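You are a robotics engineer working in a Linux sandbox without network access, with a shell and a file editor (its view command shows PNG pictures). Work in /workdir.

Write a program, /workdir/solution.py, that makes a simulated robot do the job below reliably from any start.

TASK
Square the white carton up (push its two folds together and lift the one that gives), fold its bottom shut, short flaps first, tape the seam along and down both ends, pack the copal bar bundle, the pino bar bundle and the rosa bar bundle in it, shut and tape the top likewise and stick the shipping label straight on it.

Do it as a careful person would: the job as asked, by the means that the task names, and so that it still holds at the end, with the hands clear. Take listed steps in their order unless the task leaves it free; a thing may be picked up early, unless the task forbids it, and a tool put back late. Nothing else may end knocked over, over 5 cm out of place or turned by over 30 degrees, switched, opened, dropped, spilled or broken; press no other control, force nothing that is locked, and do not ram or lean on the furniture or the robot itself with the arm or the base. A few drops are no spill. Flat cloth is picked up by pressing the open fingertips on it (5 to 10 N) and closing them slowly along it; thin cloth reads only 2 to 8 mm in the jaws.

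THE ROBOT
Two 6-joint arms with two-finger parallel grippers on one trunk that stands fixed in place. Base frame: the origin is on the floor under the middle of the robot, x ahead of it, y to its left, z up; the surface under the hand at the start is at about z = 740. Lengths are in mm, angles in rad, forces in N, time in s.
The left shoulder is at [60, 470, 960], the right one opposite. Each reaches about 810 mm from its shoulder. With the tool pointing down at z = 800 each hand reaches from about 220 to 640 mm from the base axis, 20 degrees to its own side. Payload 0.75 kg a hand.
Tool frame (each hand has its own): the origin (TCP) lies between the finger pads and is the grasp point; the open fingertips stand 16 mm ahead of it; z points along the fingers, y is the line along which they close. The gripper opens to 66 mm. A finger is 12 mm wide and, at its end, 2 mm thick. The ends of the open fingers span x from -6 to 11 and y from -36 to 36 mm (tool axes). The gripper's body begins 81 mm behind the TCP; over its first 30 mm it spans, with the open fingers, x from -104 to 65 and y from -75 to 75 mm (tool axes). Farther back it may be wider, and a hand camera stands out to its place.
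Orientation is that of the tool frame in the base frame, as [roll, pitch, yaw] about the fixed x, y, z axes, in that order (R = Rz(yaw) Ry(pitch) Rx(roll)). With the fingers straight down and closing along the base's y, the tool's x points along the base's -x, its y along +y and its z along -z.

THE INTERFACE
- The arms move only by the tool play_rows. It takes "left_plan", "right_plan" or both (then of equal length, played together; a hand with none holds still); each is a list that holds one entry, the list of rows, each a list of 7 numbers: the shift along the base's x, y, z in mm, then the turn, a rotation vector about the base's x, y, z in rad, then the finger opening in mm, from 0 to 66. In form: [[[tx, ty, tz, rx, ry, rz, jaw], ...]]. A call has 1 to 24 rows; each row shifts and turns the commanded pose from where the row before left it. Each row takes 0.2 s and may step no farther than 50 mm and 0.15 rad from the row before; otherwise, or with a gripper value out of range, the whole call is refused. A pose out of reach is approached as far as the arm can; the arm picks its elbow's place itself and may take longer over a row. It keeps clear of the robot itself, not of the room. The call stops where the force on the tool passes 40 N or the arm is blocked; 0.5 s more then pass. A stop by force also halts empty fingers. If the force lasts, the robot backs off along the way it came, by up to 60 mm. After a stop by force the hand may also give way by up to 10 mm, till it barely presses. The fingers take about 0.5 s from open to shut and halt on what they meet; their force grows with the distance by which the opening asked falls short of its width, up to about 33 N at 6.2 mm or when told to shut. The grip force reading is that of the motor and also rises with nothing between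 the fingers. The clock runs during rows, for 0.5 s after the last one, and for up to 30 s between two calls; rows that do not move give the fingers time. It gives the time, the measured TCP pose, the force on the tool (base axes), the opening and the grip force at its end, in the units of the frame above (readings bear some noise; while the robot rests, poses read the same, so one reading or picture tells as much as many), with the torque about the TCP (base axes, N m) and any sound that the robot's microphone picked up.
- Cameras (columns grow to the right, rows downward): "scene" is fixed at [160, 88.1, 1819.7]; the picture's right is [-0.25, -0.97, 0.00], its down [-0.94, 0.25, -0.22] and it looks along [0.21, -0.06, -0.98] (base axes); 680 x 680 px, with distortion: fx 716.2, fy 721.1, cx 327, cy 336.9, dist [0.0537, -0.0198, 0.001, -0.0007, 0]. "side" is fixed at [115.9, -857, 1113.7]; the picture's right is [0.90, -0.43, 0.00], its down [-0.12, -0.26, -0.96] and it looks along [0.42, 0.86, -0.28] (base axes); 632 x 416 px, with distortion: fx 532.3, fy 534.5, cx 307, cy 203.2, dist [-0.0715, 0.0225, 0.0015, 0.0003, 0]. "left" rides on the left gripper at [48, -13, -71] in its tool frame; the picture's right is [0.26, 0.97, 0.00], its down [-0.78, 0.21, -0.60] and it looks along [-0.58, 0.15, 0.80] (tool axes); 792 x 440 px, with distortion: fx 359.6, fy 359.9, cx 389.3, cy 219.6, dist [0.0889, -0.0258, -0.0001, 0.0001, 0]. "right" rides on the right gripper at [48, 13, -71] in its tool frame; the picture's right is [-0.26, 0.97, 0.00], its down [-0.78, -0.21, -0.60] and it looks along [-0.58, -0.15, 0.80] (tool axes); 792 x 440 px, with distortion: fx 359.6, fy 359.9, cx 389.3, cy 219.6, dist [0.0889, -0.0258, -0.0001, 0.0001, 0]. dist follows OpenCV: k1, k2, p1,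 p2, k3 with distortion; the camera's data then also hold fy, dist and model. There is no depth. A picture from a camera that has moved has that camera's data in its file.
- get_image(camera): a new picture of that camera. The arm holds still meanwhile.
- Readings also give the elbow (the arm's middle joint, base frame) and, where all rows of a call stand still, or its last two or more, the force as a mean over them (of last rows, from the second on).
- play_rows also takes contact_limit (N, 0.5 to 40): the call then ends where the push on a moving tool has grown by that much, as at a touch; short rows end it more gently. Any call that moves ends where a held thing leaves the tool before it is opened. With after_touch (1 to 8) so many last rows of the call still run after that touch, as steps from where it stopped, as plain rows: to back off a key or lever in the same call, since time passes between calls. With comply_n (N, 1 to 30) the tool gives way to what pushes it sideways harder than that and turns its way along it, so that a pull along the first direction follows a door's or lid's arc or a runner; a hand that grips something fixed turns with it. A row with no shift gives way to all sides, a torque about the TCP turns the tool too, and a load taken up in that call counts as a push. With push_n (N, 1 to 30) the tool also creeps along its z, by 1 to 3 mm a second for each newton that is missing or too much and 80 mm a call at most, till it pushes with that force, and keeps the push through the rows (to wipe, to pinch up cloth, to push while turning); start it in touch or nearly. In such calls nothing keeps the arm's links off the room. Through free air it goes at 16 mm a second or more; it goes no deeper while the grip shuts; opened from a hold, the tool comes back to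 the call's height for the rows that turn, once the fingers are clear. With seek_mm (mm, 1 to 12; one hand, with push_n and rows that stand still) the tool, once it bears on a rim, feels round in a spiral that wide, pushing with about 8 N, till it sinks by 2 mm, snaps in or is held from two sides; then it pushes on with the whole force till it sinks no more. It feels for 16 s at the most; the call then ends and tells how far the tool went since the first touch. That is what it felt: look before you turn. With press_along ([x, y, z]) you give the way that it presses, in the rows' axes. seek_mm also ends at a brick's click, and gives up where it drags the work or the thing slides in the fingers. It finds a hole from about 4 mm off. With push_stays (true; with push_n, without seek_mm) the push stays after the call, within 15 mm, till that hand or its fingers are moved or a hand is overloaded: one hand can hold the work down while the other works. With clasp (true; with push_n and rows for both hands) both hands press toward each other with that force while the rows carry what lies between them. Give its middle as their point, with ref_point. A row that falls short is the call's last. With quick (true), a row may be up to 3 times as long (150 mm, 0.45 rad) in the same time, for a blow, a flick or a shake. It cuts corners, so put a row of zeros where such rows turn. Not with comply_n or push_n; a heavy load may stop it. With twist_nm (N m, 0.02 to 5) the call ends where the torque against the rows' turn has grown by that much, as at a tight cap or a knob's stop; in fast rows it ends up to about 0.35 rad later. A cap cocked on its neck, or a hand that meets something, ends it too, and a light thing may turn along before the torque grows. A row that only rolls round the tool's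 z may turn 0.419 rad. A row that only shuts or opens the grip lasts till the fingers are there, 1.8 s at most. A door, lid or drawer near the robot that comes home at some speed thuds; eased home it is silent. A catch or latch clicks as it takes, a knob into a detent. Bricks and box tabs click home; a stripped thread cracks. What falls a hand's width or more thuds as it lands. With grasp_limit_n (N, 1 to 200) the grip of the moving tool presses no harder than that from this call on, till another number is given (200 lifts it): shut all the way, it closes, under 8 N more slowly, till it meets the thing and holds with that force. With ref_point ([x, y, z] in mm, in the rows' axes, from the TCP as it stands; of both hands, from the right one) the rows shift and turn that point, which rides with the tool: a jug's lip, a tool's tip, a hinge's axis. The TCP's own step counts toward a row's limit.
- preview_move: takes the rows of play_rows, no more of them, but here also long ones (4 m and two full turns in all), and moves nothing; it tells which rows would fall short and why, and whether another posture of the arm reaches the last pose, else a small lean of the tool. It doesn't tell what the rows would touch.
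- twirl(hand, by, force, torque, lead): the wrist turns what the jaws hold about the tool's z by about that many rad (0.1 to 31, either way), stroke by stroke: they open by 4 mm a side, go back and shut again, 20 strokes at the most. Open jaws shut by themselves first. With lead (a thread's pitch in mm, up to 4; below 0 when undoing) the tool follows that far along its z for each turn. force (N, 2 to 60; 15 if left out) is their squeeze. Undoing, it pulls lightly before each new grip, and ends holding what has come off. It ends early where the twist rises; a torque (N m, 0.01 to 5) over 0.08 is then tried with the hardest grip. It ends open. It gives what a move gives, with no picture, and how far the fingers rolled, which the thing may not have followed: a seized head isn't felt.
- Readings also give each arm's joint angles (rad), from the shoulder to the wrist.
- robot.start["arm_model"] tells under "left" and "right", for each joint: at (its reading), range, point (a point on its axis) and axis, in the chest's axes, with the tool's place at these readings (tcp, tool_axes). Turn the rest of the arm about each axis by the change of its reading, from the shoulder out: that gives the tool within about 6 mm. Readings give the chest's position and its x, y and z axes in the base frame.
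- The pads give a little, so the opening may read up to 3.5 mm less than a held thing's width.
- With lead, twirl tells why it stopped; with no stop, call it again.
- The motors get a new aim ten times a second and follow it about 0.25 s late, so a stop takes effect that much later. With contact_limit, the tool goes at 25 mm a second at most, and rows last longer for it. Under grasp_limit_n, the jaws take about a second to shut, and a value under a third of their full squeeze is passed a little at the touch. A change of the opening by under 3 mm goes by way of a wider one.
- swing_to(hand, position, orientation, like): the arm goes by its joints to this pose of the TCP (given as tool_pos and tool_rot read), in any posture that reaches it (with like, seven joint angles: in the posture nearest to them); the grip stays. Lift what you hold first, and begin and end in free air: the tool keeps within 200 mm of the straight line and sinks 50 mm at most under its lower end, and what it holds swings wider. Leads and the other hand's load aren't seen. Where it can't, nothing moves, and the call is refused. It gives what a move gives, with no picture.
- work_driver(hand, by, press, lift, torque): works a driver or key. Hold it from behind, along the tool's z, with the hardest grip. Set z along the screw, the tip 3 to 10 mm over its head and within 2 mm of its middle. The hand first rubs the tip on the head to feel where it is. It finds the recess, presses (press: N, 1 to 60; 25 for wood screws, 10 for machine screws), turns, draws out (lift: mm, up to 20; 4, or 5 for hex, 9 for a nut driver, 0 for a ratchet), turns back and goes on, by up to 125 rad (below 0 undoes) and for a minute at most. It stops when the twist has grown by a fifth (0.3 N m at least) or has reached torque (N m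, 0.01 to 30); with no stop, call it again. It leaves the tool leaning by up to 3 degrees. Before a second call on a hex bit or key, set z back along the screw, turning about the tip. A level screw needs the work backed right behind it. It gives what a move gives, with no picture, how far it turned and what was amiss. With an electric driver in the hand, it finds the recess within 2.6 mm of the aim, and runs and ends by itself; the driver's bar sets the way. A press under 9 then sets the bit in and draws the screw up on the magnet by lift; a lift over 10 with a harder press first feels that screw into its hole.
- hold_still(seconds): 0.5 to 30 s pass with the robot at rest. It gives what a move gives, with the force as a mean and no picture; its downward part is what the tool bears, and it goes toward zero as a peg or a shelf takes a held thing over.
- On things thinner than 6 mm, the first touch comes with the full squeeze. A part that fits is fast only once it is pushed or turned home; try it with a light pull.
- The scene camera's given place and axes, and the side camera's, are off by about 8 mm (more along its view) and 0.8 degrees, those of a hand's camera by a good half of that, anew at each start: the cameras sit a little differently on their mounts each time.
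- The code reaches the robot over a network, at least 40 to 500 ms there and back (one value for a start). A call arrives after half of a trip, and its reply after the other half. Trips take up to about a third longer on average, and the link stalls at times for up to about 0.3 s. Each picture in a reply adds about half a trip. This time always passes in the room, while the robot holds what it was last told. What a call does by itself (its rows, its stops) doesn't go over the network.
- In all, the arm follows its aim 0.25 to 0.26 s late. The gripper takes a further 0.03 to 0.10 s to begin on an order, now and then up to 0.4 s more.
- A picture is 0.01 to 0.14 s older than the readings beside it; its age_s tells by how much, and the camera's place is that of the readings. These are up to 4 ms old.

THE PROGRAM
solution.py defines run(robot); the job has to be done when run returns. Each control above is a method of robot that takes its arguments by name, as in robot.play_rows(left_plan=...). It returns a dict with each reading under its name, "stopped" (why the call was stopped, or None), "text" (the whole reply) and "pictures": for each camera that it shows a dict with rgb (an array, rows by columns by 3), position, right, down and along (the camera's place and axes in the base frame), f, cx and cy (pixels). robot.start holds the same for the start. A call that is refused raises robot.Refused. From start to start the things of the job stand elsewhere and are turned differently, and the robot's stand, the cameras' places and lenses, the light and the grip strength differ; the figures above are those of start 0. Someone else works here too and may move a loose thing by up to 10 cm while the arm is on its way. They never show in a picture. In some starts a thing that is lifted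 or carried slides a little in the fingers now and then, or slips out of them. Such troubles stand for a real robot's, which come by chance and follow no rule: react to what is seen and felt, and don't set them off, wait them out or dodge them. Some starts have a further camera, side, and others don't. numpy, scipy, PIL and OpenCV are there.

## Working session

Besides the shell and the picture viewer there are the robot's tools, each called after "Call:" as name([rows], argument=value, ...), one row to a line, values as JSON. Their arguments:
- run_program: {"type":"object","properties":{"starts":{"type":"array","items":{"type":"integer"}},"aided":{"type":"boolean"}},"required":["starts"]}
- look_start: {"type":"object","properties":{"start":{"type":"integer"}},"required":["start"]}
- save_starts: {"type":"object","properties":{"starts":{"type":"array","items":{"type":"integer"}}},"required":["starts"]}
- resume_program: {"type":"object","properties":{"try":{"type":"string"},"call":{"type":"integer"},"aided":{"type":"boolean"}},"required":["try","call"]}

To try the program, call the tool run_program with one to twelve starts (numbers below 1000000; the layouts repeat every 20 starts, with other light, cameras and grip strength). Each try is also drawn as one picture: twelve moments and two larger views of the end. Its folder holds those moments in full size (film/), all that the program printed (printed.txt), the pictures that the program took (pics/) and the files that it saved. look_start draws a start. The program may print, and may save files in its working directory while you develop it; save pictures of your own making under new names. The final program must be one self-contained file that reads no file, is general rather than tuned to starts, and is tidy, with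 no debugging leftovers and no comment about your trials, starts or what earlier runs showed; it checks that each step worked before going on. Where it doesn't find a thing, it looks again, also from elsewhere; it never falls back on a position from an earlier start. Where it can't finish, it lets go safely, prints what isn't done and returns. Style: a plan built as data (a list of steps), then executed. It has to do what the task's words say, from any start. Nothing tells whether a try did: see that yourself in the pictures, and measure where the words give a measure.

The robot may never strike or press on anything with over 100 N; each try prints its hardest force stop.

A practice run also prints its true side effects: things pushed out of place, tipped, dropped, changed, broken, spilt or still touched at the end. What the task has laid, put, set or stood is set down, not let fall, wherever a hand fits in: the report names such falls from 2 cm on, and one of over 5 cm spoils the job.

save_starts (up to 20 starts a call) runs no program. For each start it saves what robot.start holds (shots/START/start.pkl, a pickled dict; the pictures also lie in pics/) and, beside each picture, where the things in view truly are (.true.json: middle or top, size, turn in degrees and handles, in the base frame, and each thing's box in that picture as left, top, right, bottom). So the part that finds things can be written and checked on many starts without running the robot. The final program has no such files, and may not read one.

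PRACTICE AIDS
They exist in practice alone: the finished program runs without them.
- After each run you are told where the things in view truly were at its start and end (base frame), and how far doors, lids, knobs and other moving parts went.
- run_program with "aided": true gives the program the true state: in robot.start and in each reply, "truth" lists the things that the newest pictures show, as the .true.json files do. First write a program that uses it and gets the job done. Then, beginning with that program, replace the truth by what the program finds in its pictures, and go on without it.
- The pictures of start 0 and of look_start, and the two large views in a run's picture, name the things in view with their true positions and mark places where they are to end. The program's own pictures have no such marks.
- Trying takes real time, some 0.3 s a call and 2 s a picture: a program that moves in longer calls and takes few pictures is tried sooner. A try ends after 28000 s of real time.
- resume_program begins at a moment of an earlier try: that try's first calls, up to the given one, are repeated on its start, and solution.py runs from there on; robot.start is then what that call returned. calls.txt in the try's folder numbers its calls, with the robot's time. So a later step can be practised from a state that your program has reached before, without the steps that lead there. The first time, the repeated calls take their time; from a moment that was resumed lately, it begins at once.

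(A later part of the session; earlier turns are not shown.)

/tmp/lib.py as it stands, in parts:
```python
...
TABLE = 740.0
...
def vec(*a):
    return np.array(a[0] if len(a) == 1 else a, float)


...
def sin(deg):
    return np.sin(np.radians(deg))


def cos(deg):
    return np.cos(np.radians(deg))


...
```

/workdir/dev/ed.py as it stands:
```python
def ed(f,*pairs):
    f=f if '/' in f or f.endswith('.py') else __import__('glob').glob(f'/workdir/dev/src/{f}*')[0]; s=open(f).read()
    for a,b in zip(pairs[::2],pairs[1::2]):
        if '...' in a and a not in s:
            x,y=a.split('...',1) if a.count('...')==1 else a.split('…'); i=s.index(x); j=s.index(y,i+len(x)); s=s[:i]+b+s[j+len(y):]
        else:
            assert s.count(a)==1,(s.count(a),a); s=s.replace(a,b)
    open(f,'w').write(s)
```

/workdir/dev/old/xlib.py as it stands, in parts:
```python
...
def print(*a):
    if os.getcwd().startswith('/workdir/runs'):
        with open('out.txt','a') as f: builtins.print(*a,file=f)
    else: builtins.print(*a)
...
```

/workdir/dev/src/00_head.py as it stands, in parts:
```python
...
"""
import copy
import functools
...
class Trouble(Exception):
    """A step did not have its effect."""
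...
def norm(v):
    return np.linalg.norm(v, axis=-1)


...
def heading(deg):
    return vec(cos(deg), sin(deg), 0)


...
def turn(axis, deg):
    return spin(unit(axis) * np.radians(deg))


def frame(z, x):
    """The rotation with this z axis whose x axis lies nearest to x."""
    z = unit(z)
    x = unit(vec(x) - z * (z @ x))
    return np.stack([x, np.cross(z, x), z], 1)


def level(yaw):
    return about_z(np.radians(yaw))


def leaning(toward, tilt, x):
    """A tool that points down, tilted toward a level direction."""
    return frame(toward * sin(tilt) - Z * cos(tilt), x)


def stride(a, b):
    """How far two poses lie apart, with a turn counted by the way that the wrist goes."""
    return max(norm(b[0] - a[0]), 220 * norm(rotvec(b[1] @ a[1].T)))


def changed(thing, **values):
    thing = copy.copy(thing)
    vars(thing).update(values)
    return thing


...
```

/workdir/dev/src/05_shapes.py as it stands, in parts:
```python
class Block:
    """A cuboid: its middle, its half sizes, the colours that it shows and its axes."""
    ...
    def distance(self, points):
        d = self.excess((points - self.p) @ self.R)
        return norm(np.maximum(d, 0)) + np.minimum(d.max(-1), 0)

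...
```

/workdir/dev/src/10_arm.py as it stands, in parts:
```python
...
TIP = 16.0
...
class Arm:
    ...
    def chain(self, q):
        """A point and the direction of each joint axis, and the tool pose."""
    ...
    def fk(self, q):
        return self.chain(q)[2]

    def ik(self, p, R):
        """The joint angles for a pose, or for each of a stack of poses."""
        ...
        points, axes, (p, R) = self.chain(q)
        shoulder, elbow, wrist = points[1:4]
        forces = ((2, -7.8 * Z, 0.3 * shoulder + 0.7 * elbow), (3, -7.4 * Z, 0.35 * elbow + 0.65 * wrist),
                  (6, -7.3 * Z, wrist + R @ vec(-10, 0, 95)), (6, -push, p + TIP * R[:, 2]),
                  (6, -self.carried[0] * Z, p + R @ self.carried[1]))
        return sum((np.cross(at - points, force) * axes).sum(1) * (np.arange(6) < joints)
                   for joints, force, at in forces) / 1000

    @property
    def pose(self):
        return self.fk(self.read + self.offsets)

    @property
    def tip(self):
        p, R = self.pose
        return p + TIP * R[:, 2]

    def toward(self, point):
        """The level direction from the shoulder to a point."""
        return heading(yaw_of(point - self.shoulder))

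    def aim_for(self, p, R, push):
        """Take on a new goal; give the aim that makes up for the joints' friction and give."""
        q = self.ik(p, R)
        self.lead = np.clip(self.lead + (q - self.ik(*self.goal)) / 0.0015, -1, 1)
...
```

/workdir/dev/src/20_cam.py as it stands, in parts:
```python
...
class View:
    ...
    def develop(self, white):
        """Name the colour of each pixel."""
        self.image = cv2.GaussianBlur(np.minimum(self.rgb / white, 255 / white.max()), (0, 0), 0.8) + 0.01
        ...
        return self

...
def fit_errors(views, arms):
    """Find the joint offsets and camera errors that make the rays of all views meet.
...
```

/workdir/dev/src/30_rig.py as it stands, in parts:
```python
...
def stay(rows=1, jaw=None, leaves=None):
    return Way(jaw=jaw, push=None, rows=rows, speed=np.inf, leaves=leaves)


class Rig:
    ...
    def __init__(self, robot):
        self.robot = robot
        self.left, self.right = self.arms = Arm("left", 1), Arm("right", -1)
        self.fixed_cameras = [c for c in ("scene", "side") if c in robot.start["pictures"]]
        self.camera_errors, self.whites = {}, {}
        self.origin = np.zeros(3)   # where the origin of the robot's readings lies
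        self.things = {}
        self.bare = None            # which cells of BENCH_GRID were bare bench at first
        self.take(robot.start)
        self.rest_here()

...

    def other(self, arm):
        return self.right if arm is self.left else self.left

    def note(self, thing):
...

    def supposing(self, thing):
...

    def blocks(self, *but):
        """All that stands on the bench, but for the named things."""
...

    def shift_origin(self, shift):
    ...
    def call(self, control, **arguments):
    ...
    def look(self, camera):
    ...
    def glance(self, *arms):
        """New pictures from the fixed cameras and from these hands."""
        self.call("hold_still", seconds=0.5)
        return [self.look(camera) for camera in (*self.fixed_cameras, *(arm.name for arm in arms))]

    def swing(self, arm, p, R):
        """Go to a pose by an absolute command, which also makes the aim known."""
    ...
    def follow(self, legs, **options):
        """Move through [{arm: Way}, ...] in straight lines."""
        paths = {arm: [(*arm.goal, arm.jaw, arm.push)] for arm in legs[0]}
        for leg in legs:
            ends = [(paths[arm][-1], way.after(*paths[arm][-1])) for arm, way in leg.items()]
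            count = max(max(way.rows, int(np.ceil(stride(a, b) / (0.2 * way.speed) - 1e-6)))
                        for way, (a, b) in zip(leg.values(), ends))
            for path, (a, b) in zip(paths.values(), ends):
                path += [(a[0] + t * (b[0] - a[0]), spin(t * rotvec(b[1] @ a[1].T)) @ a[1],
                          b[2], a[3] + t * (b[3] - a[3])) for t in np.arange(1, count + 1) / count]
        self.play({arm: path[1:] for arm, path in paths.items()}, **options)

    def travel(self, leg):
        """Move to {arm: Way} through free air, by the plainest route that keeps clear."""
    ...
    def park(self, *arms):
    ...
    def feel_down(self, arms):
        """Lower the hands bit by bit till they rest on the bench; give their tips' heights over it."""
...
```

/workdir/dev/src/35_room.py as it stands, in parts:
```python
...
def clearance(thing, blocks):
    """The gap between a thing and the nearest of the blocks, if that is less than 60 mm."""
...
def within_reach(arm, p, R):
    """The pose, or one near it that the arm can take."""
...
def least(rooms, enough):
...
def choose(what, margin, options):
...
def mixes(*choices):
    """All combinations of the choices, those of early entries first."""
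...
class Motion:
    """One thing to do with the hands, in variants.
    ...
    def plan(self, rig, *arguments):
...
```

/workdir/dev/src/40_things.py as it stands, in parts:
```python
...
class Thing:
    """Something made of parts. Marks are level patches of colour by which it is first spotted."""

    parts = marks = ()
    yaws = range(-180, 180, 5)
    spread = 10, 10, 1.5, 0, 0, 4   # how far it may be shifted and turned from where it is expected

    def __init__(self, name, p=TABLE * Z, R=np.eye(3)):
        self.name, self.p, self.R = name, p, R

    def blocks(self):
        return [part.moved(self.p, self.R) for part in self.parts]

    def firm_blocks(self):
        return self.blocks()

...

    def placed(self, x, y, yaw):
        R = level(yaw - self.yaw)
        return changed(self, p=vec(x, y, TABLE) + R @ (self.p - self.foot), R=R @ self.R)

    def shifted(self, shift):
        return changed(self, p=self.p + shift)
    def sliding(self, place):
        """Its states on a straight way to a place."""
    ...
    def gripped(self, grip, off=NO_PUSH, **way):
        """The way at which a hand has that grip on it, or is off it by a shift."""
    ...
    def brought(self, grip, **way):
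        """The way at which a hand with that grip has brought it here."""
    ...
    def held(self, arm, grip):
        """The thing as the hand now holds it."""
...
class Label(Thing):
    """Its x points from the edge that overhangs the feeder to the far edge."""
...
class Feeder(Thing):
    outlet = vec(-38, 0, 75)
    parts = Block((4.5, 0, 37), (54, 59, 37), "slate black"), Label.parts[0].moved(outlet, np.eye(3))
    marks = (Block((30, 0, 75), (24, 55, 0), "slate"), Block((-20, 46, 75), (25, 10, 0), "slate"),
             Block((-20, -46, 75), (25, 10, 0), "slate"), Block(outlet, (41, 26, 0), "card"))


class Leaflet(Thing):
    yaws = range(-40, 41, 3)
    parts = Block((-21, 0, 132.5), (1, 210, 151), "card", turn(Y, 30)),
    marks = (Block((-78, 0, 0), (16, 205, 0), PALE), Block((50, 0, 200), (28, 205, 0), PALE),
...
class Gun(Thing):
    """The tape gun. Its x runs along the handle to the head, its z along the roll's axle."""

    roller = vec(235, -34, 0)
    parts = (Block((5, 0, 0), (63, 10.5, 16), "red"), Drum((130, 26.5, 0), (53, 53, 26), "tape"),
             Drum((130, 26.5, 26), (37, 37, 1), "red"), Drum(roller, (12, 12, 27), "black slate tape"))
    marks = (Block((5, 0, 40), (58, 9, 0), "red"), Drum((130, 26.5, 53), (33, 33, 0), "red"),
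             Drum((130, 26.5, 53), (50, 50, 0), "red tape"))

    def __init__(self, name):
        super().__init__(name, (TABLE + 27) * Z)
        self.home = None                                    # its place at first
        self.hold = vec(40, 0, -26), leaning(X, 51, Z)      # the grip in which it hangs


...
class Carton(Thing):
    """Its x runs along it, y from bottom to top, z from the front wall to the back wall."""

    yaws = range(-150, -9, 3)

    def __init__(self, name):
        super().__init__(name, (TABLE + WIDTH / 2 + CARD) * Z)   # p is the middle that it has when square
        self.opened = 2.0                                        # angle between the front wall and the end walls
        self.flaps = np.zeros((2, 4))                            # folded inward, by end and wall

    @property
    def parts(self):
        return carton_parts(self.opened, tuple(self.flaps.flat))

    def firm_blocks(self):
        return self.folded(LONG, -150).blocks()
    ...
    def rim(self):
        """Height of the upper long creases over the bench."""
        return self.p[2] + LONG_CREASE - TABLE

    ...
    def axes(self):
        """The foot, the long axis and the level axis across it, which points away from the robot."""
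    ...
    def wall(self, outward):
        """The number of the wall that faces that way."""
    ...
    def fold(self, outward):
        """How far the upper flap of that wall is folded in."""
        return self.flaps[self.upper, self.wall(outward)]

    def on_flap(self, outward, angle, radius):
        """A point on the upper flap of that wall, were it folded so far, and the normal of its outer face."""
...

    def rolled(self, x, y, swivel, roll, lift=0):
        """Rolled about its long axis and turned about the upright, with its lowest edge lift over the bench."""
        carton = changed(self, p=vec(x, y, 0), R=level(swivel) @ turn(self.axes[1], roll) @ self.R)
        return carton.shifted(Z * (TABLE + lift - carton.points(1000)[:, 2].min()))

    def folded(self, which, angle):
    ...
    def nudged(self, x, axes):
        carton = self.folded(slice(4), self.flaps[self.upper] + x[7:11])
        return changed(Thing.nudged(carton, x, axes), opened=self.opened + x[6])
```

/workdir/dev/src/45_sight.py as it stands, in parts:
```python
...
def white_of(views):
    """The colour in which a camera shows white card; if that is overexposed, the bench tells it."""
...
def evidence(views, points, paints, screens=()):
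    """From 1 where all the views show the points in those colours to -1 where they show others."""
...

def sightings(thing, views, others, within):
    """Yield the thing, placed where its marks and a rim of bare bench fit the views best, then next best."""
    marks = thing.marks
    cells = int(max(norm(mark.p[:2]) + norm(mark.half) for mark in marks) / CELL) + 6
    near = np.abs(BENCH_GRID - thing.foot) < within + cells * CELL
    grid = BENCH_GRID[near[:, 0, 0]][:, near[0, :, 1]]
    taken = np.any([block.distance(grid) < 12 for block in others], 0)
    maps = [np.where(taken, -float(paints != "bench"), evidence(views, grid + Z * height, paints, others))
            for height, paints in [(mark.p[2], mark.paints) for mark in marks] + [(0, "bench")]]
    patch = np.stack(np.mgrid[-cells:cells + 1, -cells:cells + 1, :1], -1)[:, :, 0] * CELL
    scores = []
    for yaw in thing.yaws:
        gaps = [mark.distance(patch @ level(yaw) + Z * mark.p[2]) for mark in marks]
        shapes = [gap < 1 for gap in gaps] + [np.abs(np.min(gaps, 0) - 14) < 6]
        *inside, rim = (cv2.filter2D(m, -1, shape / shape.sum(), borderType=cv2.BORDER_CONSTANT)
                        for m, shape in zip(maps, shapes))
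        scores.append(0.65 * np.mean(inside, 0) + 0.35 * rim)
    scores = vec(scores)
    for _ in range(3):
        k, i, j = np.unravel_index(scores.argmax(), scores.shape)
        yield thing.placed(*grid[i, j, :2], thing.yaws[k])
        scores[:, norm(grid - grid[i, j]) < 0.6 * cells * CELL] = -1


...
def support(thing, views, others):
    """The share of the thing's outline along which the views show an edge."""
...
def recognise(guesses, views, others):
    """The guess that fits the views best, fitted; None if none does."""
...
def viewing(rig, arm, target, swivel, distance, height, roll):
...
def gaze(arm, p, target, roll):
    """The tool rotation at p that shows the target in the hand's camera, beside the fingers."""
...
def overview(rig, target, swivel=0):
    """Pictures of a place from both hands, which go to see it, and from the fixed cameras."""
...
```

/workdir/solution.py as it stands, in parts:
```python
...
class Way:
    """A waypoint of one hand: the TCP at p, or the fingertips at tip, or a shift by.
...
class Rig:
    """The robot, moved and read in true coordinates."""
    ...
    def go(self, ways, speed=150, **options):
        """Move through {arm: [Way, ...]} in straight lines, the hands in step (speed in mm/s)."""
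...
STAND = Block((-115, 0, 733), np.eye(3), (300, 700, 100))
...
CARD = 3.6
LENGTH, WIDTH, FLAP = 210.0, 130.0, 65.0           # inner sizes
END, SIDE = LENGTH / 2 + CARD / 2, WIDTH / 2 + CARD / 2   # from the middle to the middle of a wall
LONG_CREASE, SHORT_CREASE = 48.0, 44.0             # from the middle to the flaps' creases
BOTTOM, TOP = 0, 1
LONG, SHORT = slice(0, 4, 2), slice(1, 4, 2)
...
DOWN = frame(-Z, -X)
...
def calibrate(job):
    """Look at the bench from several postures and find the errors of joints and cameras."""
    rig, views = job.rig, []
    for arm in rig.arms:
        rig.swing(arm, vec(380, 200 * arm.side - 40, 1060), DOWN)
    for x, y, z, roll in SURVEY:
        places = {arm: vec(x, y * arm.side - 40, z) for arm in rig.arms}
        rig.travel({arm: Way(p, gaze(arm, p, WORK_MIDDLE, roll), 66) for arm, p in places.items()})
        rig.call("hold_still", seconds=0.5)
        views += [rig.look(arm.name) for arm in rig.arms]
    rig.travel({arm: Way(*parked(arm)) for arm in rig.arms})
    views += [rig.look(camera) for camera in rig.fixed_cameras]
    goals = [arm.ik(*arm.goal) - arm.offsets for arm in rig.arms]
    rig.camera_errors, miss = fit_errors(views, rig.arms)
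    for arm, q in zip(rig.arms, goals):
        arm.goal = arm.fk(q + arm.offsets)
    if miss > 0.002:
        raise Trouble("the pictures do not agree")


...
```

```bash
cd /workdir/dev
cat > src/50_start.py <<'E'
# ---------------------------------------------------------------- steps: getting ready

BUNDLES = "copal", "pino", "rosa"
BENCH_MIDDLE = vec(560, -110, 780)
LOOKOUTS = ((460, 160, 1080, 30), (260, 320, 1000, -10), (260, 140, 1100, -170),
            (340, 240, 1020, -100), (450, 300, 950, -120), (280, 480, 960, -40))


def check(good, complaint):
    if not good:
        raise Trouble(complaint)


def approach(rig, name, motion, *arguments, free=None):
    """Go to where a motion begins and look at the named thing again; give the motion's other phases."""
    for _ in range(4):
        before, variant = rig.things[name], motion.variant(rig, *arguments)
        first = next(motion.phases(rig, *arguments, *variant))
        rig.go(first)
        locate(rig, name, rig.glance(*first), free)
        if norm(rig.things[name].points(1000) - before.points(1000)).max() < 18:
            first, *rest = motion.phases(rig, *arguments, *variant)
            rig.go({arm: [changed(route[-1], hop=False)] for arm, route in first.items()})
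            return rest
    raise Trouble(f"the {name} does not stay in its place")


def calibrate(rig):
    """Look at the bench from several postures and find the errors of joints and cameras."""
    rig.album = []
    for arm in rig.arms:
        rig.swing(arm, vec(380, 200 * arm.side - 40, 1060), DOWN)
    for x, y, z, roll in LOOKOUTS:
        places = {arm: vec(x, y * arm.side - 40, z) for arm in rig.arms}
        rig.travel({arm: Way(p, gaze(arm, p, BENCH_MIDDLE, roll), 66) for arm, p in places.items()})
        rig.call("hold_still", seconds=0.5)
        rig.album += [rig.look(arm.name) for arm in rig.arms]
    rig.park(*rig.arms)
    rig.album += rig.glance()
    goals = [arm.ik(*arm.goal) - arm.offsets for arm in rig.arms]
    rig.camera_errors, miss = fit_errors(rig.album, rig.arms)
    for arm, q in zip(rig.arms, goals):
        arm.goal = arm.fk(q + arm.offsets)
    check(miss < 0.002, "the pictures do not agree")


def survey(rig):
    """Find the things on the bench, and the bench's height and extent."""
    views = rig.album + [rig.look(arm.name) for arm in rig.arms]
    rig.whites = {name: white_of([v for v in views if v.name == name]) for name in rig.camera_errors}
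    views = [view.develop(rig.whites[view.name]) for view in views]
    rig.things, heights = {}, []
    for thing in Gun("gun"), Feeder("feeder"), Carton("carton"), Leaflet("leaflet"), *map(Bundle, BUNDLES):
        others = rig.blocks()
        found = recognise(sightings(thing, views, others), views, others)
        for y in (-150, 150, -400)[:1 if thing.name == "leaflet" else 3]:
            if not found:
                views += overview(rig, vec(480, y, TABLE))
                found = recognise(sightings(thing, views, others), views, others)
        check(found or thing.name == "leaflet", f"the {thing.name} is not to be seen")
        if found:
            heights.append(fit(rig.note(found), views, others, (3, 3, 6), reaches=(8, 4)).p[2] - thing.p[2])
    shift = -Z * np.median(heights)
    rig.shift_origin(shift)
    for view in views:
        view.p = view.p + shift
    for name, thing in rig.things.items():
        thing = changed(thing, p=thing.foot + Z * thing.height)
        rig.note(fit(thing, views, rig.blocks(name), (3, 3, 0, 0, 0, 1), reaches=(6, 4)))
    rig.things["gun"].home = rig.things["gun"].place
    rig.bare = evidence(views, BENCH_GRID, "bench", rig.blocks()) > 0


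E
cat > src/55_bundles.py <<'E'
# ---------------------------------------------------------------- steps: the bundles

WORK_AREA = Block((330, -250, TABLE), (190, 370, 200))   # what both hands reach, with room for them
FLOOR = 2 * CARD
SLOTS = dict(zip(BUNDLES, (-1, 1, 0)))                   # near side, far side, middle


def lowering(arm, states, grip):
    """Phases that take a bundle through the states, let go of it and go back."""
    yield {arm: [state.brought(grip, speed=100) for state in states] + [stay()]}
    yield {arm: [stay(4, jaw=38)] + [state.gripped(grip, speed=100) for state in states[-2::-1]]}


@Motion("move a bundle", (10, 20, 28), (0, 20, -20), (0, 180), touches=("carton",))
def fetching(rig, name, states, lean, along, about):
    bundle = rig.things[name]
    bundle = changed(bundle, R=bundle.R @ level(about))
    grip = vec(along, 0, 13.5), leaning(X, lean, -X)
    raised = bundle.shifted(32 * Z - 12 * bundle.R[:, 0] * bundle.R[0, 0])
    yield {rig.left: [bundle.gripped(grip, 100 * Z, jaw=48, hop=True)]}
    yield {rig.left: [bundle.gripped(grip, speed=100), stay(2), stay(4, jaw=0)]}
    yield {rig.left: [raised.brought(grip, speed=80), raised.shifted(Z * (states[0].p - raised.p)).brought(grip),
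                      states[0].brought(grip, hop=True)]}
    yield from lowering(rig.left, states, grip)


def move_bundle(rig, name, states):
    arm = rig.left

    def go_holding(phase):
        rig.go(phase)
        check(20 < arm.width < 40, f"the {name} bundle is not in the hand")

    take, carry, *_ = approach(rig, name, fetching, name, states)
    go_holding(take)
    go_holding(carry)
    meant = states[0].grip(carry[arm][-1].tip, carry[arm][-1].R)
    seen = grip_on(rig, arm, name, meant, (8, 0, 3, 0, 6), [arm]) or meant
    lower, leave = lowering(arm, states, (seen[0], meant[1]))
    go_holding(lower)
    rig.go(leave)


def make_room(rig, name):
    """Lay a bundle aside if it lies where the carton is to be worked on."""
    def states(place):
        return [bundle.placed(*place).shifted(Z * up) for up in (40, 10, 0.5)]

    def margin(place, enough):
        there = bundle.placed(*place)
        points = there.points()
        if WORK_AREA.distance(points).min() < 0 or not rig.is_bare(there.p + (points - there.p) * 1.15):
            return -np.inf
        gap = clearance(there, rig.blocks(name)) - 18
        return gap if gap <= enough else min(gap, fetching.room(rig, name, states(place), enough=enough))

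    if WORK_AREA.distance(rig.things[name].points()).min() > -3:
        return
    locate(rig, name, rig.glance())
    bundle = rig.things[name]
    places = sorted(itertools.product(range(280, 660, 20), range(140, 480, 15), (0, -25, 25, -50, -90)),
                    key=lambda place: norm(place[:2] - bundle.p[:2]) + abs(place[2]) / 2)
    move_bundle(rig, name, states(choose("lay a bundle aside", margin, places)))
    rig.go({rig.left: [Way(by=70 * Z)]})
    locate(rig, name, rig.glance(rig.left))
    check(WORK_AREA.distance(rig.things[name].points()).min() > -12, f"the {name} bundle is still in the way")


def slot(rig, name):
    """The states of a bundle on its way down into the carton; at the sides it leans, for the hand's sake."""
    (foot, u, n), side = rig.carton.axes, SLOTS[name]
    bundle = changed(rig.things[name], R=turn(u, 11 * side) @ frame(Z, u))
    return [changed(bundle, p=foot + n * side * out + Z * (FLOOR + 1.3 + 3 * abs(side) + up))
            for out, up in ((18, 180), (27, 25), (30, 0))]


def pack(rig, name):
    rig.park(rig.right)
    move_bundle(rig, name, slot(rig, name))
    check(norm(rig.left.pose[0] - rig.left.goal[0]) < 10, "the hand is caught in the carton")
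    del rig.things[name]
    locate(rig, "carton", rig.glance(rig.left))


@Motion("part the bundles", (10, 20, 28), touches=("carton",))
def parting(rig, lean):
    foot, u, _ = rig.carton.axes
    yield {rig.left: [Way(tip=foot + 200 * Z, R=leaning(u, lean, -u), jaw=0, hop=True), Way(tip=foot + 45 * Z),
                      Way(tip=foot + 14 * Z, speed=60), *(stay(jaw=jaw) for jaw in range(16, 53, 6)), stay(3)]}
    yield {rig.left: [stay(2, jaw=20), Way(tip=foot + 200 * Z)]}


def part_bundles(rig):
    """Push the first two bundles to the walls, so that the third can lie between them."""
    spread, leave = parting.plan(rig)
    rig.go(spread)
    width = rig.left.width
    rig.go(leave)
    check(width > 44, "the bundles do not part")
    locate(rig, "carton", rig.glance(rig.left))


E
cat > src/60_carton.py <<'E'
# ---------------------------------------------------------------- steps: handling the carton

@Motion("drag the flat carton", (25, 38, 48), (25, 10, 38), (0, 45, 85), (190, 130))
def dragging(rig, place, left_tilt, right_tilt, across, along):
    def at(arm, carton, up=0, **way):
        foot, u, n = carton.axes
        tip = foot + u * (-80 if arm is rig.left else along) + n * across + Z * (FLOOR + 1 + up)
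        return Way(tip=tip, R=leaning(arm.toward(tip), left_tilt if arm is rig.left else right_tilt, -Z), **way)

    start, path = rig.carton, rig.carton.sliding(place)
    yield {arm: [at(arm, start, 90, jaw=0, hop=True)] for arm in rig.arms}
    yield {arm: [at(arm, start, 8), at(arm, start, push=-10 * Z, rows=3),
                 *(at(arm, carton, push=-10 * Z, speed=60, leaves=carton) for carton in path), stay(),
                 at(arm, path[-1], 10, rows=2), at(arm, path[-1], 90)] for arm in rig.arms}


@Motion("carry the carton by a flap", (0, 20, -20, 35, -35), (1, -1))
def carrying(rig, place, arm, tilt, sense):
    start, (_, u, n) = rig.carton, rig.carton.axes
    outward, along, shift, lift = (-n, u, -60, 6) if arm is rig.left else (u, n, 0, 0)
    point, _ = start.on_flap(outward, np.clip(start.fold(outward), -12, 12), 46)
    grip, path = start.grip(point + along * shift, leaning(along, tilt, along * sense)), start.sliding(place)
    yield {arm: [start.gripped(grip, 70 * Z, jaw=44, hop=True)]}
    yield {arm: [start.gripped(grip, speed=80), stay(), stay(3, jaw=0)]}
    yield {arm: [*(carton.shifted(Z * lift).brought(grip, speed=100) for carton in (start, *path)),
                 path[-1].brought(grip, rows=2), stay(3, jaw=30), path[-1].gripped(grip, 50 * Z, speed=100)]}


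@Motion("slide the carton", (33, 40), (43, 35, 25))
def clasping(rig, place, left_tilt, right_tilt):
    def route(arm, tilt, sense, edge, jaw):
        inward = u * arm.side
        R = leaning(inward, tilt, Z * sense)

        def at(carton, gap, force=0, up=0, **way):
            grip = start.grip(foot + Z * (start.rim - 60) - inward * (END + CARD / 2 + gap) - R[:, 0] * edge, R)
            return carton.gripped(grip, Z * up, jaw=jaw, push=carton.axes[1] * arm.side * force, leaves=carton, **way)

        return [at(start, 35, up=85, hop=True), at(start, 10), at(start, 0, 10, speed=15), stay(),
                *(at(carton, 0, 10, 3, speed=80) for carton in path),
                at(path[-1], 12, speed=40), at(path[-1], 45, up=100)]

    start, (foot, u, _), path = rig.carton, rig.carton.axes, rig.carton.sliding(place)
    yield {rig.left: route(rig.left, left_tilt, -1, -6, 0), rig.right: route(rig.right, right_tilt, 1, 11, 50)}


# As the carton opens: the angle, the right hand's push along and down, the left hand's, and the speed.
OPENING = ((10, 24, -2, 24, 5, 25), (20, 14, -2, 14, 5, 40), (32, 10, -2, 10, 5, 40), (45, 9, 0, 9, 4, 50),
           (60, 8, 2, 8, 4, 50), (72, 7, 6, 6, 4, 50), (84, 5, 14, 2, 4, 50))
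OVERFOLD = (98, 3, 14), (110, 1, 13), (122, 0, 12), (134, 0, 11)


@Motion("square the carton", (33, 40, 26), (25, 20, 30), (-15, 10))
def squaring(rig, floors, left_tilt, right_tilt, across):
    carton, (left, right), (foot, u, n) = rig.carton, rig.arms, rig.carton.axes
    stop = foot + n * across - u * (LENGTH / 2 + 2) + Z * floors[0]
    hinge = foot + n * across + u * (LENGTH / 2 + 2) + Z * (floors[1] + 1)

    def fold(angle):
        return hinge + WIDTH * (u * cos(angle) + Z * sin(angle))

    def lifting(angle, along, down, speed=50):
        return Way(tip=fold(angle), push=-u * along - Z * down, speed=speed, leaves=changed(carton, opened=angle))

    start, stages = fold(carton.opened), [stage for stage in OPENING if stage[0] > carton.opened] or OPENING[-1:]
    yield {left: [Way(tip=stop - 8 * u + 90 * Z, R=leaning(u, left_tilt, -n), jaw=0, hop=True)],
           right: [Way(tip=start + 8 * u + 90 * Z, R=leaning(-u, right_tilt, -n), jaw=0, hop=True)]}
    yield {left: [Way(tip=stop - 8 * u + 16 * Z), Way(by=-12 * Z, rows=3)],
           right: [Way(tip=start + 8 * u + 10.5 * Z), Way(by=-12 * Z)]}
    yield {left: [Way(tip=stop - 8 * u + 0.7 * Z), Way(tip=stop + 2 * u + 0.7 * Z, speed=15), stay(),
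                  Way(tip=stop, push=u * stages[0][3] - 5 * Z, rows=5),
                  *(Way(push=u * along - Z * down) for *_, along, down, _ in stages)],
           right: [Way(tip=start + 8 * u, speed=15), Way(tip=start - 2 * u), stay(),
                   Way(tip=start, push=-u * stages[0][1]), *(lifting(*stage[:3], stage[5]) for stage in stages)]}
    yield {left: [Way(by=35 * Z - 12 * u), Way(by=130 * Z - 110 * u)]}
    yield {right: [*(lifting(*stage) for stage in OVERFOLD), stay(42),
                   lifting(120, 0, 8), lifting(105, 0, 5), lifting(97, 0, 0),
                   Way(by=8 * u + 25 * Z, speed=60, leaves=changed(carton, opened=88))]}


def square_up(rig):
    """Push the folds together, lift the one that gives, and overfold so that the carton stays square."""
    if rig.carton.opened < 80:
        down, *_ = approach(rig, "carton", squaring, (0, 0))
        rig.go(down)
        floors = rig.feel_down(rig.arms) if rig.carton.opened < 8 else (0, 0)
        rig.go(*list(squaring.phases(rig, floors, *rig.variant))[2:])
        locate(rig, "carton")
    check(rig.carton.opened > 80, "the carton is not square")


@Motion("stand the carton up", (35, 28, 42), (0, -15, 15, -30, 30), (0, 25, -25), (0, -30, 30))
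def upending(rig, place, slant, swivel, ahead, aside):
    start = rig.carton
    grip = start.parts[5].p + (0, -9.5, -4), frame(vec(0, sin(slant), -cos(slant)), -Y)
    shift = place + (ahead, aside, swivel - 180) - start.place
    path = [start.rolled(*(start.p[:2] + t * shift[:2]), t * shift[2], -90 * t, 1 + 4 * t) for t in fractions(10)]
    before, after = (carton.R @ grip[1][:, 2] for carton in (start, path[-1]))
    yield {rig.right: [start.gripped(grip, 70 * Z - 75 * before, jaw=36, hop=True)]}
    yield {rig.right: [start.gripped(grip, -75 * before), start.gripped(grip, speed=90), stay(), stay(3, jaw=0),
                       *(carton.brought(grip) for carton in path), path[-1].shifted(-5 * Z).brought(grip),
                       stay(3, jaw=30), path[-1].gripped(grip, 10 * Z - 60 * after), Way(by=50 * Z)]}


def stand_up(rig):
    """Take the squared carton by a short bottom flap and stand it on its top flaps."""
    if not rig.carton.stands:
        rig.park(rig.left)
        place = TAPING.best_place(rig.supposing(rig.carton.rolled(0, 0, 180, -90)))
        rig.go(*approach(rig, "carton", upending, place))
        locate(rig, "carton")
    check(rig.carton.stands and rig.carton.upper == BOTTOM, "the carton does not stand bottom up")


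@Motion("turn the carton over", (0, -15, 15, -30), (26, 32), (-1, 1))
def turning(rig, swivel, slope, side):
    start, (left, right), (foot, u, n) = rig.carton, rig.arms, rig.carton.axes
    lid = foot + Z * (start.rim + 7)

    def grip(dip=0):
        return start.grip(foot + 86 * u + side * SIDE * n + 20 * Z, leaning(-u, 90 - slope + dip, -Z))

    path = {t: start.rolled(*start.p[:2], swivel * t, 180 * side * t, 2 + 4 * t) for t in fractions(20)}
    end = path[1].shifted(-6 * Z)
    yield {left: [Way(tip=lid + 30 * Z, R=leaning(heading(-70), 35, -Z), jaw=0, hop=True)],
           right: [start.gripped(grip(), 50 * u + 80 * Z, jaw=26, hop=True), start.gripped(grip(), 50 * u + 40 * Z)]}
    yield {left: [Way(tip=lid + 2 * Z), Way(tip=lid - 2 * Z, push=-20 * Z, rows=3)],
           right: [start.gripped(grip(), 45 * u), stay(), start.gripped(grip(), 25 * u, speed=30),
                   start.gripped(grip(), push=-4 * u, speed=30), stay(), stay(3, jaw=0)]}
    yield {left: [Way(by=30 * Z), Way(by=80 * Z + 160 * Y)]}
    yield {right: [*(carton.brought(grip(75 * max(t - 0.8, 0))) for t, carton in path.items()), end.brought(grip(15))]}
    yield {right: [stay(3, jaw=16), Way(by=30 * Z + 8 * u, speed=80),
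                   Way(by=70 * Z + 10 * u, R=end.gripped(grip(35)).R, speed=80)]}


def turn_over(rig):
    """Roll the carton over by a top flap; the left hand takes it over before the right lets go."""
    if rig.carton.upper == BOTTOM:
        *roll, let_go = approach(rig, "carton", turning)
        rig.go(*roll)
        take, carry = approach(rig, "carton", carrying, PACKING.best_place(rig), rig.left, free=[rig.left])
        rig.go(take, let_go, {rig.right: [Way(by=60 * Z - 50 * rig.right.toward(rig.right.tip))]}, carry)
        locate(rig, "carton")
    check(rig.carton.stands and rig.carton.upper == TOP, "the carton does not stand top up")


E
cat > src/65_flaps.py <<'E'
# ---------------------------------------------------------------- steps: the flaps

@Motion("spread a long flap", (30, 40, 48), (0, 25, -25, 50, 75), (0, 90, -90))
def spreading(rig, arm, tilt, swivel, roll):
    carton = rig.carton
    outward = carton.axes[2] * arm.side
    R = leaning(level(swivel) @ -outward, tilt, -Z * arm.side) @ level(roll)

    def at(angle, force=0, gap=6, up=0, **way):
        point, normal = carton.on_flap(outward, -angle, 48)
        return Way(tip=point - gap * normal + Z * up, R=R, jaw=0, push=normal * force, speed=80, **way)

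    yield {arm: [at(0, 0, 28, 70, hop=True), at(0, 0, 28), at(0, 0, 14), at(20, 4, 9),
                 *(at(angle, 7) for angle in (40, 55, 70, 85, 98)), stay(8, leaves=carton.folded(LONG, -85)),
                 at(80, 3), at(60, 0, 15), at(60, 0, 15, 90, leaves=carton.folded(LONG, -49))]}


def spread_long_flaps(rig):
    """Bend the long flaps outward, so that the hand fits between them."""
    if rig.carton.folds[LONG].max() > -35:
        rig.go({arm: spreading.plan(rig, arm)[0][arm] for arm in rig.arms})
        locate(rig, "carton")
    check(rig.carton.folds[LONG].max() < -35, "the long flaps do not stay apart")


@Motion("fold the short flaps", (25, 30), (5, 10, 0))
def short_folding(rig, left_tilt, right_tilt):
    def route(arm, R):
        outward = -u * arm.side

        def at(angle, radius, force=0, up=0, **way):
            point, normal = carton.on_flap(outward, angle, radius)
            if arm is rig.left:
                point += outward * 0.4 * up - 2 * normal + R[:, 0] * 6 * np.clip((angle - 60) / 20, -1, 1)
            return Way(tip=point + 4 * normal + Z * up, R=R, jaw=0, push=-normal * force, **way)

        begin = min(carton.fold(outward), 0) - 18
        return [at(begin, 50, up=70, hop=True), at(begin, 50),
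                *(at(angle, 48, min(4, angle / 10), speed=70) for angle in (0, 20, 40, 60, 75, 90)),
                *(at(angle, 42, 5, speed=70) for angle in (105, 120, 138)), at(155, 42, 5, speed=40), stay(52),
                at(115, 45, 2), at(90, 45), at(90, 45, up=110, leaves=carton.folded(SHORT, 88))]

    carton, (_, u, n) = rig.carton, rig.carton.axes
    yield {rig.left: route(rig.left, leaning(u, left_tilt, Z)),
           rig.right: route(rig.right, leaning(-u, right_tilt, -n))}


def fold_short_flaps(rig):
    """Fold both short flaps far into the carton, so that they spring back to level."""
    if rig.carton.folds[LONG].max() < 25:
        rig.go(*short_folding.plan(rig))
        locate(rig, "carton")
        check(rig.carton.folds[SHORT].min() > 76, "the short flaps do not stay down")


@Motion("fold the long flaps", (-35, -25, -45), (30, 45, 15), (35, 42))
def long_folding(rig, left_swivel, right_swivel, tilt):
    carton, (_, u, n) = rig.carton, rig.carton.axes
    lean = level(left_swivel) @ u

    def at(arm, angle, force=0, up=0, out=0, roll=22, speed=60, **way):
        outward = n * arm.side
        point, normal = carton.on_flap(outward, angle, 44)
        tip = point - 20 * u + 6 * normal + Z * up + outward * out
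        if arm is rig.left:   # one finger folds; in the end the other holds the near flap too
            R = turn(lean, -roll) @ leaning(lean, tilt, -Z)
            return Way(tip=tip - 28 * R[:, 1], R=R, jaw=54, push=-normal * force, speed=speed, **way)
        return Way(tip=tip, R=leaning(level(right_swivel) @ n, 35, Z), jaw=0, push=-normal * force, speed=speed, **way)

    def route(arm):
        begin = min(carton.fold(n * arm.side), 0) - 17
        out = 30 * (begin < -35)
        return [at(arm, begin, 0, 85, out, hop=True), at(arm, begin, 0, 0, out, speed=150),
                at(arm, begin, speed=150), at(arm, begin / 2, speed=150),
                *(at(arm, angle, min(7, angle / 6)) for angle in (0, 20, 40, 60, 75, 90, 90))]

    yield {arm: route(arm) for arm in rig.arms}
    yield {rig.left: [at(rig.left, 90, 7, roll=5, speed=80), at(rig.left, 90, 16, roll=0, speed=80),
                      stay(leaves=carton.folded(slice(4), 90))]}
    yield {rig.right: [Way(by=20 * Z - 20 * n), Way(by=70 * Z - 70 * n)]}


def fold_long_flaps(rig):
    """Fold both long flaps shut; the left hand goes on holding them."""
    rig.go(*long_folding.plan(rig))
    check(rig.left.tip[2] < TABLE + rig.carton.rim + 16, "the long flaps do not shut")


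# ---------------------------------------------------------------- steps: tape and label

SWIVELS = 0, -3, 3, -6, 6, -9, 9, -12, 12


def on_handle(gun, swivel):
    """Where the TCP and the tool are when they take the lying gun, and the direction to its head."""
    ahead = heading(gun.yaw + swivel)
    return gun.p + gun.R @ (40, 0, -4), frame(-Z, ahead), ahead


@Motion("take the tape gun", SWIVELS, (0.7, 0.4), touches=("gun",))
def gun_taking(rig, swivel, reach):
    p, R, ahead = on_handle(rig.things["gun"], swivel)
    yield {rig.right: [Way(p + 110 * Z, R, 50, hop=True)]}
    yield {rig.right: [Way(p + 15 * Z), Way(p, rows=3), stay()]}
    yield {rig.right: [stay(6, jaw=0)]}
    yield {rig.right: [*(Way(p + 200 * (Z * sin(a) + ahead * reach * (1 - cos(a))), speed=100)
                         for a in (15, 30, 45, 60)), Way(by=30 * Z, speed=100), stay(2)]}
    yield {rig.right: [stay(3), Way(p + 270 * Z)]}


def take_gun(rig):
    """Lift the gun in a light grip, so that it swings head down till its handle meets the hand."""
    arm, gun = rig.right, rig.things["gun"]
    down, shut, lift, tighten = approach(rig, "gun", gun_taking, free=[arm])
    rig.go(down)
    rig.go(shut, grasp_limit_n=13)
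    check(17 < arm.width < 26, "the gun is not in the hand")
    arm.carried = 3.5, (vec(105, 15, 0) - gun.hold[0]) @ gun.hold[1] + TIP * Z
    rig.go(lift)
    rig.go(tighten, grasp_limit_n=200)
    check(17 < arm.width < 26, "the gun is not in the hand")


@Motion("lay the tape gun back", SWIVELS, (1, 0.6), touches=("gun",))
def gun_laying(rig, swivel, reach):
    gun = rig.things["gun"]
    p, R, ahead = on_handle(gun, swivel)
    p = p - 8 * ahead
    yield {rig.right: [Way(p + 260 * Z + 80 * reach * ahead, R, hop=True),
                       *(Way(p + 205 * (Z * sin(a) + ahead * reach * (1 - cos(a))) + Z * a / 2, speed=80)
                         for a in (55, 45, 35, 25, 15, 7, 0)), stay()]}
    yield {rig.right: [stay(4, jaw=50, leaves=gun), Way(by=120 * Z)]}


def return_gun(rig):
    arm, gun = rig.right, rig.things["gun"]
    if arm.carried[0]:
        lower, leave = gun_laying.plan(rig.supposing(gun.placed(*gun.home)))
        first = lower[arm][0]
        first.leaves = gun.held(first.tip, first.R, gun.hold)
        rig.go(lower)
        arm.carried = 0.0, Z
        rig.go(leave)
        locate(rig, "gun", rig.glance(arm), [arm])


# The roller's place along the seam and over the lid, the gun's lean, its push along and up, and the speed.
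STROKE_START = -150, 30, 5, 0, 0, 100
STROKE = (((-134, -42, -25, 0, 0, 100), (-108, -42, -25, 7, 0, 30), (-108, -10, -25, 7, 3, 30),
           (-106, 8, -25, 6, 3, 30), (-103, 16, -24, 4, 2, 30), (-96, 16, -22, 3, 0, 30),
           (-92, 11, -20, 2, -6, 30), (-50, 11, -12, 3, -6, 40)),
          ((20, 11, -12, 2, -6, 50), (90, 11, 30, 2, -6, 50), (112, 10, 45, 2, -4, 25), (122, 6, 50, 1, -4, 25),
           (125, 0, 52, 0, -2, 25), (113, -2, 54, -7, 0, 25), (113, -34, 54, -7, -2, 25)),
          ((114, -40, 35, -4, 0, 40), (116, -40, 22, -4, 0, 40)),
          ((160, -30, 10, 0, 0, 80), (180, 55, 5, 0, 0, 100)))


@Motion("tape the seam", (0, 4, -4, 8, -8), (-60, -45), (48, 40))
def taping(rig, cant, swivel, tilt):
    carton, gun, (foot, u, n) = rig.carton, rig.things["gun"], rig.carton.axes
    lid = foot + Z * (carton.rim + 2)

    def at(along, up, lean, push, lift, _):
        R = turn(u, cant) @ frame(-n, u * sin(lean) - Z * cos(lean))
        there = changed(gun, p=lid - u * along + Z * up - R @ gun.roller, R=R)
        return there.brought(gun.hold, push=Z * lift - u * push, speed=240)

    def stretch(*stages):
        route = []
        for a, b in zip(stages, stages[1:]):
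            d = vec(b) - a
            count = int(max(norm(d[:2]) / (0.2 * b[5]), abs(d[2]) / 5, norm(d[3:5]) / 2)) + 1
            route += [at(*(a + t * d)) for t in fractions(count)]
        return {rig.right: route + [stay()]}

    beside = lid + 54 * n - 20 * u + 5 * Z
    yield {rig.right: [changed(at(*STROKE_START), hop=True)]}
    yield stretch(STROKE_START, STROKE_START, *STROKE[0])
    yield {rig.left: [Way(tip=beside + 25 * Z, R=leaning(level(swivel) @ u, tilt, -Z), jaw=0, speed=90),
                      Way(tip=beside + 2 * Z, speed=90), Way(tip=beside, push=-20 * Z, rows=2, leaves=carton)]}
    for before, stages in zip(STROKE, STROKE[1:]):
        yield stretch(before[-1], *stages)


def tape_seam(rig):
    """Roll the tape up the right end, along the seam and down the left end, and cut it there."""
    left, right = rig.arms
    rig.go(taping.plan(rig)[0], {left: [Way(push=-22 * Z)]})
    gun = rig.things["gun"]
    hold = grip_on(rig, right, "gun", gun.hold, (8, 0, 8, 0, 5), rig.arms)
    check(hold, "the gun does not hang as it should")
    rig.note(changed(gun, hold=hold))
    _, begin, *rest = taping.plan(rig)
    rig.go(begin, {left: [Way(by=25 * Z, speed=90)]}, *rest, {left: [Way(by=30 * Z), Way(by=60 * Z + 100 * Y)]})


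def check_tape(rig):
    views = locate(rig, "carton")
    carton, (foot, u, n) = rig.carton, rig.carton.axes
    top = foot + Z * (carton.rim + 4) + np.outer(np.arange(-90, 91, 20), u)
    ends = foot + Z * (carton.rim - 20) + np.outer((1, -1), u) * (END + 5)
    seen = evidence(views, np.r_[top, ends], "tape", carton.blocks())
    check(seen.min() >= 0, "the tape has gaps")


def label_laying(rig, grip):
    """Phases that lay the label on the front top flap, far edge first, and press it on."""
    carton, (left, right), (foot, u, n) = rig.carton, rig.arms, rig.carton.axes
    middle = foot - carton.R[:, 2] * 30 + Z * (carton.rim + 2)
    flat = Label("label", middle, frame(Z, u)).gripped(grip)
    span = 45 - grip[0][0]

    def arc(angle, up=0, **way):
        return Way(tip=flat.tip + span * (u * (1 - cos(angle)) + Z * sin(angle)) + Z * up, R=flat.R, **way)

    def over(along, up, force=0, **way):
        return Way(tip=middle + u * along + Z * up, R=leaning(-u, 12, -Z), jaw=30, push=-Z * force, speed=80, **way)

    yield {left: [arc(36, 55, hop=True), arc(36, 8), stay(2), *(arc(angle, speed=30) for angle in (34, 25, 15, 5))],
           right: [over(110, 70, hop=True)]}
    yield {right: [over(25, 25), over(25, 2), over(25, -1, 10), stay(2, leaves=carton)]}
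    yield {left: [Way(by=4 * Z, jaw=8), stay(2), Way(by=4 * Z - 30 * u, speed=30), Way(by=30 * Z - 30 * u, speed=60),
                  Way(by=80 * Z + 100 * Y)]}
    yield {right: [way for along in (0, -20, -38, 38) for way in
                   (Way(by=12 * Z, speed=80), over(along, 10), over(along, -1, 10), stay(2))] + [Way(by=100 * Z)]}


@Motion("stick the label on", (0, -15, 15, -30, -45), (65, 58), (1, -1), touches=("feeder", "carton"))
def labelling(rig, swivel, tilt, sense):
    label = rig.things["feeder"].label
    toward = heading(swivel)
    grip, back = (vec(-31, 0, 0), leaning(toward, tilt, np.cross(Z, toward) * sense)), -label.R @ toward
    yield {rig.left: [label.gripped(grip, 35 * back + 80 * Z, jaw=26, hop=True)]}
    yield {rig.left: [label.gripped(grip, 32 * back), label.gripped(grip, rows=4), stay(), stay(4, jaw=0),
                      Way(by=15 * Z + 5 * back, speed=30), Way(by=40 * Z + 30 * back, speed=40), Way(by=70 * Z)]}
    yield from label_laying(rig, grip)


def stick_label(rig):
    rig.park(rig.right)
    rig.go(*approach(rig, "feeder", labelling))
    locate(rig, "carton")


E
cat > src/70_plan.py <<'E'
# ---------------------------------------------------------------- where the carton is worked on

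class Station:
    """A kind of work on the carton: about where the arms do it best, and the motions that it takes."""

    offsets = vec(mixes((0, 18, -18, 36, -36, 55), (0, -18, 18, -36, 36, -60, -90), (0, -6, 6, -12, 12)))

    def __init__(self, usual, motions):
        self.usual, self.motions = vec(usual), motions

    def margin(self, rig, place, enough):
        def rooms():
            yield there.carton.foot[0] - rig.bench_front - 40
            yield clearance(there.carton, rig.blocks("carton") + [STAND]) - 5
            for motion, *arguments in self.motions(there):
                yield motion.room(there, *arguments, enough=enough)

        there = rig.supposing(rig.carton.placed(*place))
        return least(rooms(), enough)

    def best_place(self, rig):
        return choose("work on the carton", functools.partial(self.margin, rig), self.usual + self.offsets)


class Upending(Motion):
    """Standing the carton up, judged while it is still flat."""

    def rooms(self, rig, *arguments):
        return upending.rooms(rig.supposing(changed(rig.carton, opened=88)), *arguments)


SQUARING = Station((387, -100, -88), lambda rig: [(squaring, (0, 0)), (upending, TAPING.usual)])
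TAPING = Station((368, -135, -45), lambda rig: [(short_folding,), (long_folding,), (taping,)])
TURNING = Station((350, -110, -62), lambda rig: [(turning,)])
PACKING = Station((347, -100, -62), lambda rig: [(parting,), *((spreading, arm) for arm in rig.arms),
                                                 *((fetching, name, slot(rig, name))
                                                   for name in BUNDLES if name in rig.things)])
LABELLING = Station((368, -135, -55), lambda rig: [(labelling,)])


def bring(rig, station):
    """Move the carton, unless there is room for the work where it is."""
    for attempt in range(3):
        carton = rig.carton
        room = station.margin(rig, carton.place, -4)
        if room > (4, 1, -3)[attempt]:
            return
        place = station.best_place(rig)
        if room > -3 and station.margin(rig, place, -4) < room + 3:
            return
        check(attempt < 2, "the carton does not stay where it is put")
        if carton.opened < 12:
            rig.go(*approach(rig, "carton", dragging, place))
        elif not carton.stands:
            return
        elif abs(carton.fold(carton.axes[1])) < 30:
            rig.go(*approach(rig, "carton", carrying, place, rig.right))
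        else:
            rig.go(*clasping.plan(rig, place))
        locate(rig, "carton")


# ---------------------------------------------------------------- the plan

class Step:
    """What is to be done, how, and how many steps before it are to be done again if it fails."""

    def __init__(self, title, action, *arguments, back=0):
        self.title, self.action, self.arguments, self.back = title, action, arguments, back


def shutting(end):
    return [Step(f"place the carton to shut its {end}", bring, TAPING),
            Step(f"fold the short {end} flaps", fold_short_flaps, back=1),
            Step(f"fold the long {end} flaps", fold_long_flaps, back=2),
            Step(f"take the tape gun for the {end}", take_gun, back=1),
            Step(f"tape the {end}", tape_seam, back=4),
            Step(f"lay the tape gun back after the {end}", return_gun),
            Step(f"check the tape on the {end}", check_tape, back=6)]


PLAN = [Step("calibrate the arms and cameras", calibrate),
        Step("find the things", survey, back=1),
        *(Step(f"lay the {name} bundle aside", make_room, name) for name in BUNDLES[::-1]),
        Step("place the flat carton", bring, SQUARING),
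        Step("square the carton", square_up, back=1),
        Step("stand the carton bottom up", stand_up),
        *shutting("bottom"),
        Step("place the carton to turn it over", bring, TURNING),
        Step("turn the carton over", turn_over),
        Step("place the carton to pack it", bring, PACKING),
        Step("spread the long top flaps", spread_long_flaps, back=1),
        Step("pack the copal bundle", pack, "copal"),
        Step("pack the pino bundle", pack, "pino"),
        Step("part the packed bundles", part_bundles),
        Step("pack the rosa bundle", pack, "rosa"),
        *shutting("top"),
        Step("place the carton to label it", bring, LABELLING),
        Step("stick the label on", stick_label)]
TRIES = 3


def let_go(rig):
    """Lay down what the hands hold, and take them clear."""
    for arm in rig.arms:
        if arm.width < 10:
            arm.carried = 0.0, Z
        rig.go({arm: [Way(jaw=None if arm.carried[0] else min(arm.width + 10, 66), rows=3),
                      Way(*within_reach(arm, arm.goal[0] + 30 * Z - 30 * arm.goal[1][:, 2], arm.goal[1]), speed=60)]},
               grasp_limit_n=200)
    return_gun(rig)
    rig.park(*rig.arms)


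def attempt(rig, title, action, *arguments):
    try:
        action(rig, *arguments)
    except Trouble as trouble:
        print(f"Could not {title}: {trouble}.")
        return False
    return True


def recover(rig):
    any(attempt(rig, "take the hands clear", let_go) for _ in range(TRIES))
    if rig.bare is not None:
        attempt(rig, "find the carton again", locate, "carton")


def execute(rig, index=0):
    failures = collections.Counter()
    while index < len(PLAN):
        step = PLAN[index]
        if attempt(rig, step.title, step.action, *step.arguments):
            index += 1
            continue
        recover(rig)
        failures[step] += 1
        if failures[step] == TRIES:
            print("Not done: " + "; ".join(step.title for step in PLAN[index:]) + ".")
            return
        index -= step.back
    if attempt(rig, "take the hands clear", let_go):
        print("The carton is packed, taped and labelled.")


def run(robot):
    execute(Rig(robot))
E
python3 - <<'E'
from ed import ed
ed('70','''class Upending(Motion):...*arguments)


''','')
ed('60','''    start = rig.carton
    grip = start.parts[5]''','''    start = changed(rig.carton, opened=max(rig.carton.opened, 80))
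    grip = start.parts[5]''',
'''        down, *_ = approach(rig, "carton", squaring, (0, 0))
        rig.go(down)
        floors = rig.feel_down(rig.arms) if rig.carton.opened < 8 else (0, 0)
        rig.go(*list(squaring.phases(rig, floors, *rig.variant))[2:])
''','''        down, lift, *overfold = approach(rig, "carton", squaring)
        rig.go(down)
        if rig.carton.opened < 8:
            for arm, height in rig.feel_down().items():
                lift[arm] = [way if way.tip is None else changed(way, tip=way.tip + Z * height) for way in lift[arm]]
        rig.go(lift, *overfold)
''','def squaring(rig, floors, ','def squaring(rig, ',' + Z * floors[0]','',' + Z * (floors[1] + 1)',' + Z')
ed('70','(squaring, (0, 0))','(squaring,)')
ed('30','''    def feel_down(self, arms):...for arm in arms]
''','''    def feel_down(self):
        """Lower the hands bit by bit till they rest on the bench; give their tips' heights over it."""
        heights = {}
        for _ in range(7):
            self.go({arm: [Way(by=-1.5 * Z)] for arm in self.arms if arm not in heights})
            for arm in self.arms:
                lag = arm.pose[0][2] - arm.goal[0][2]
                if arm.force[2] + 2 * lag > 12 and arm.force[2] > 4:
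                    heights.setdefault(arm, arm.tip[2] - TABLE)
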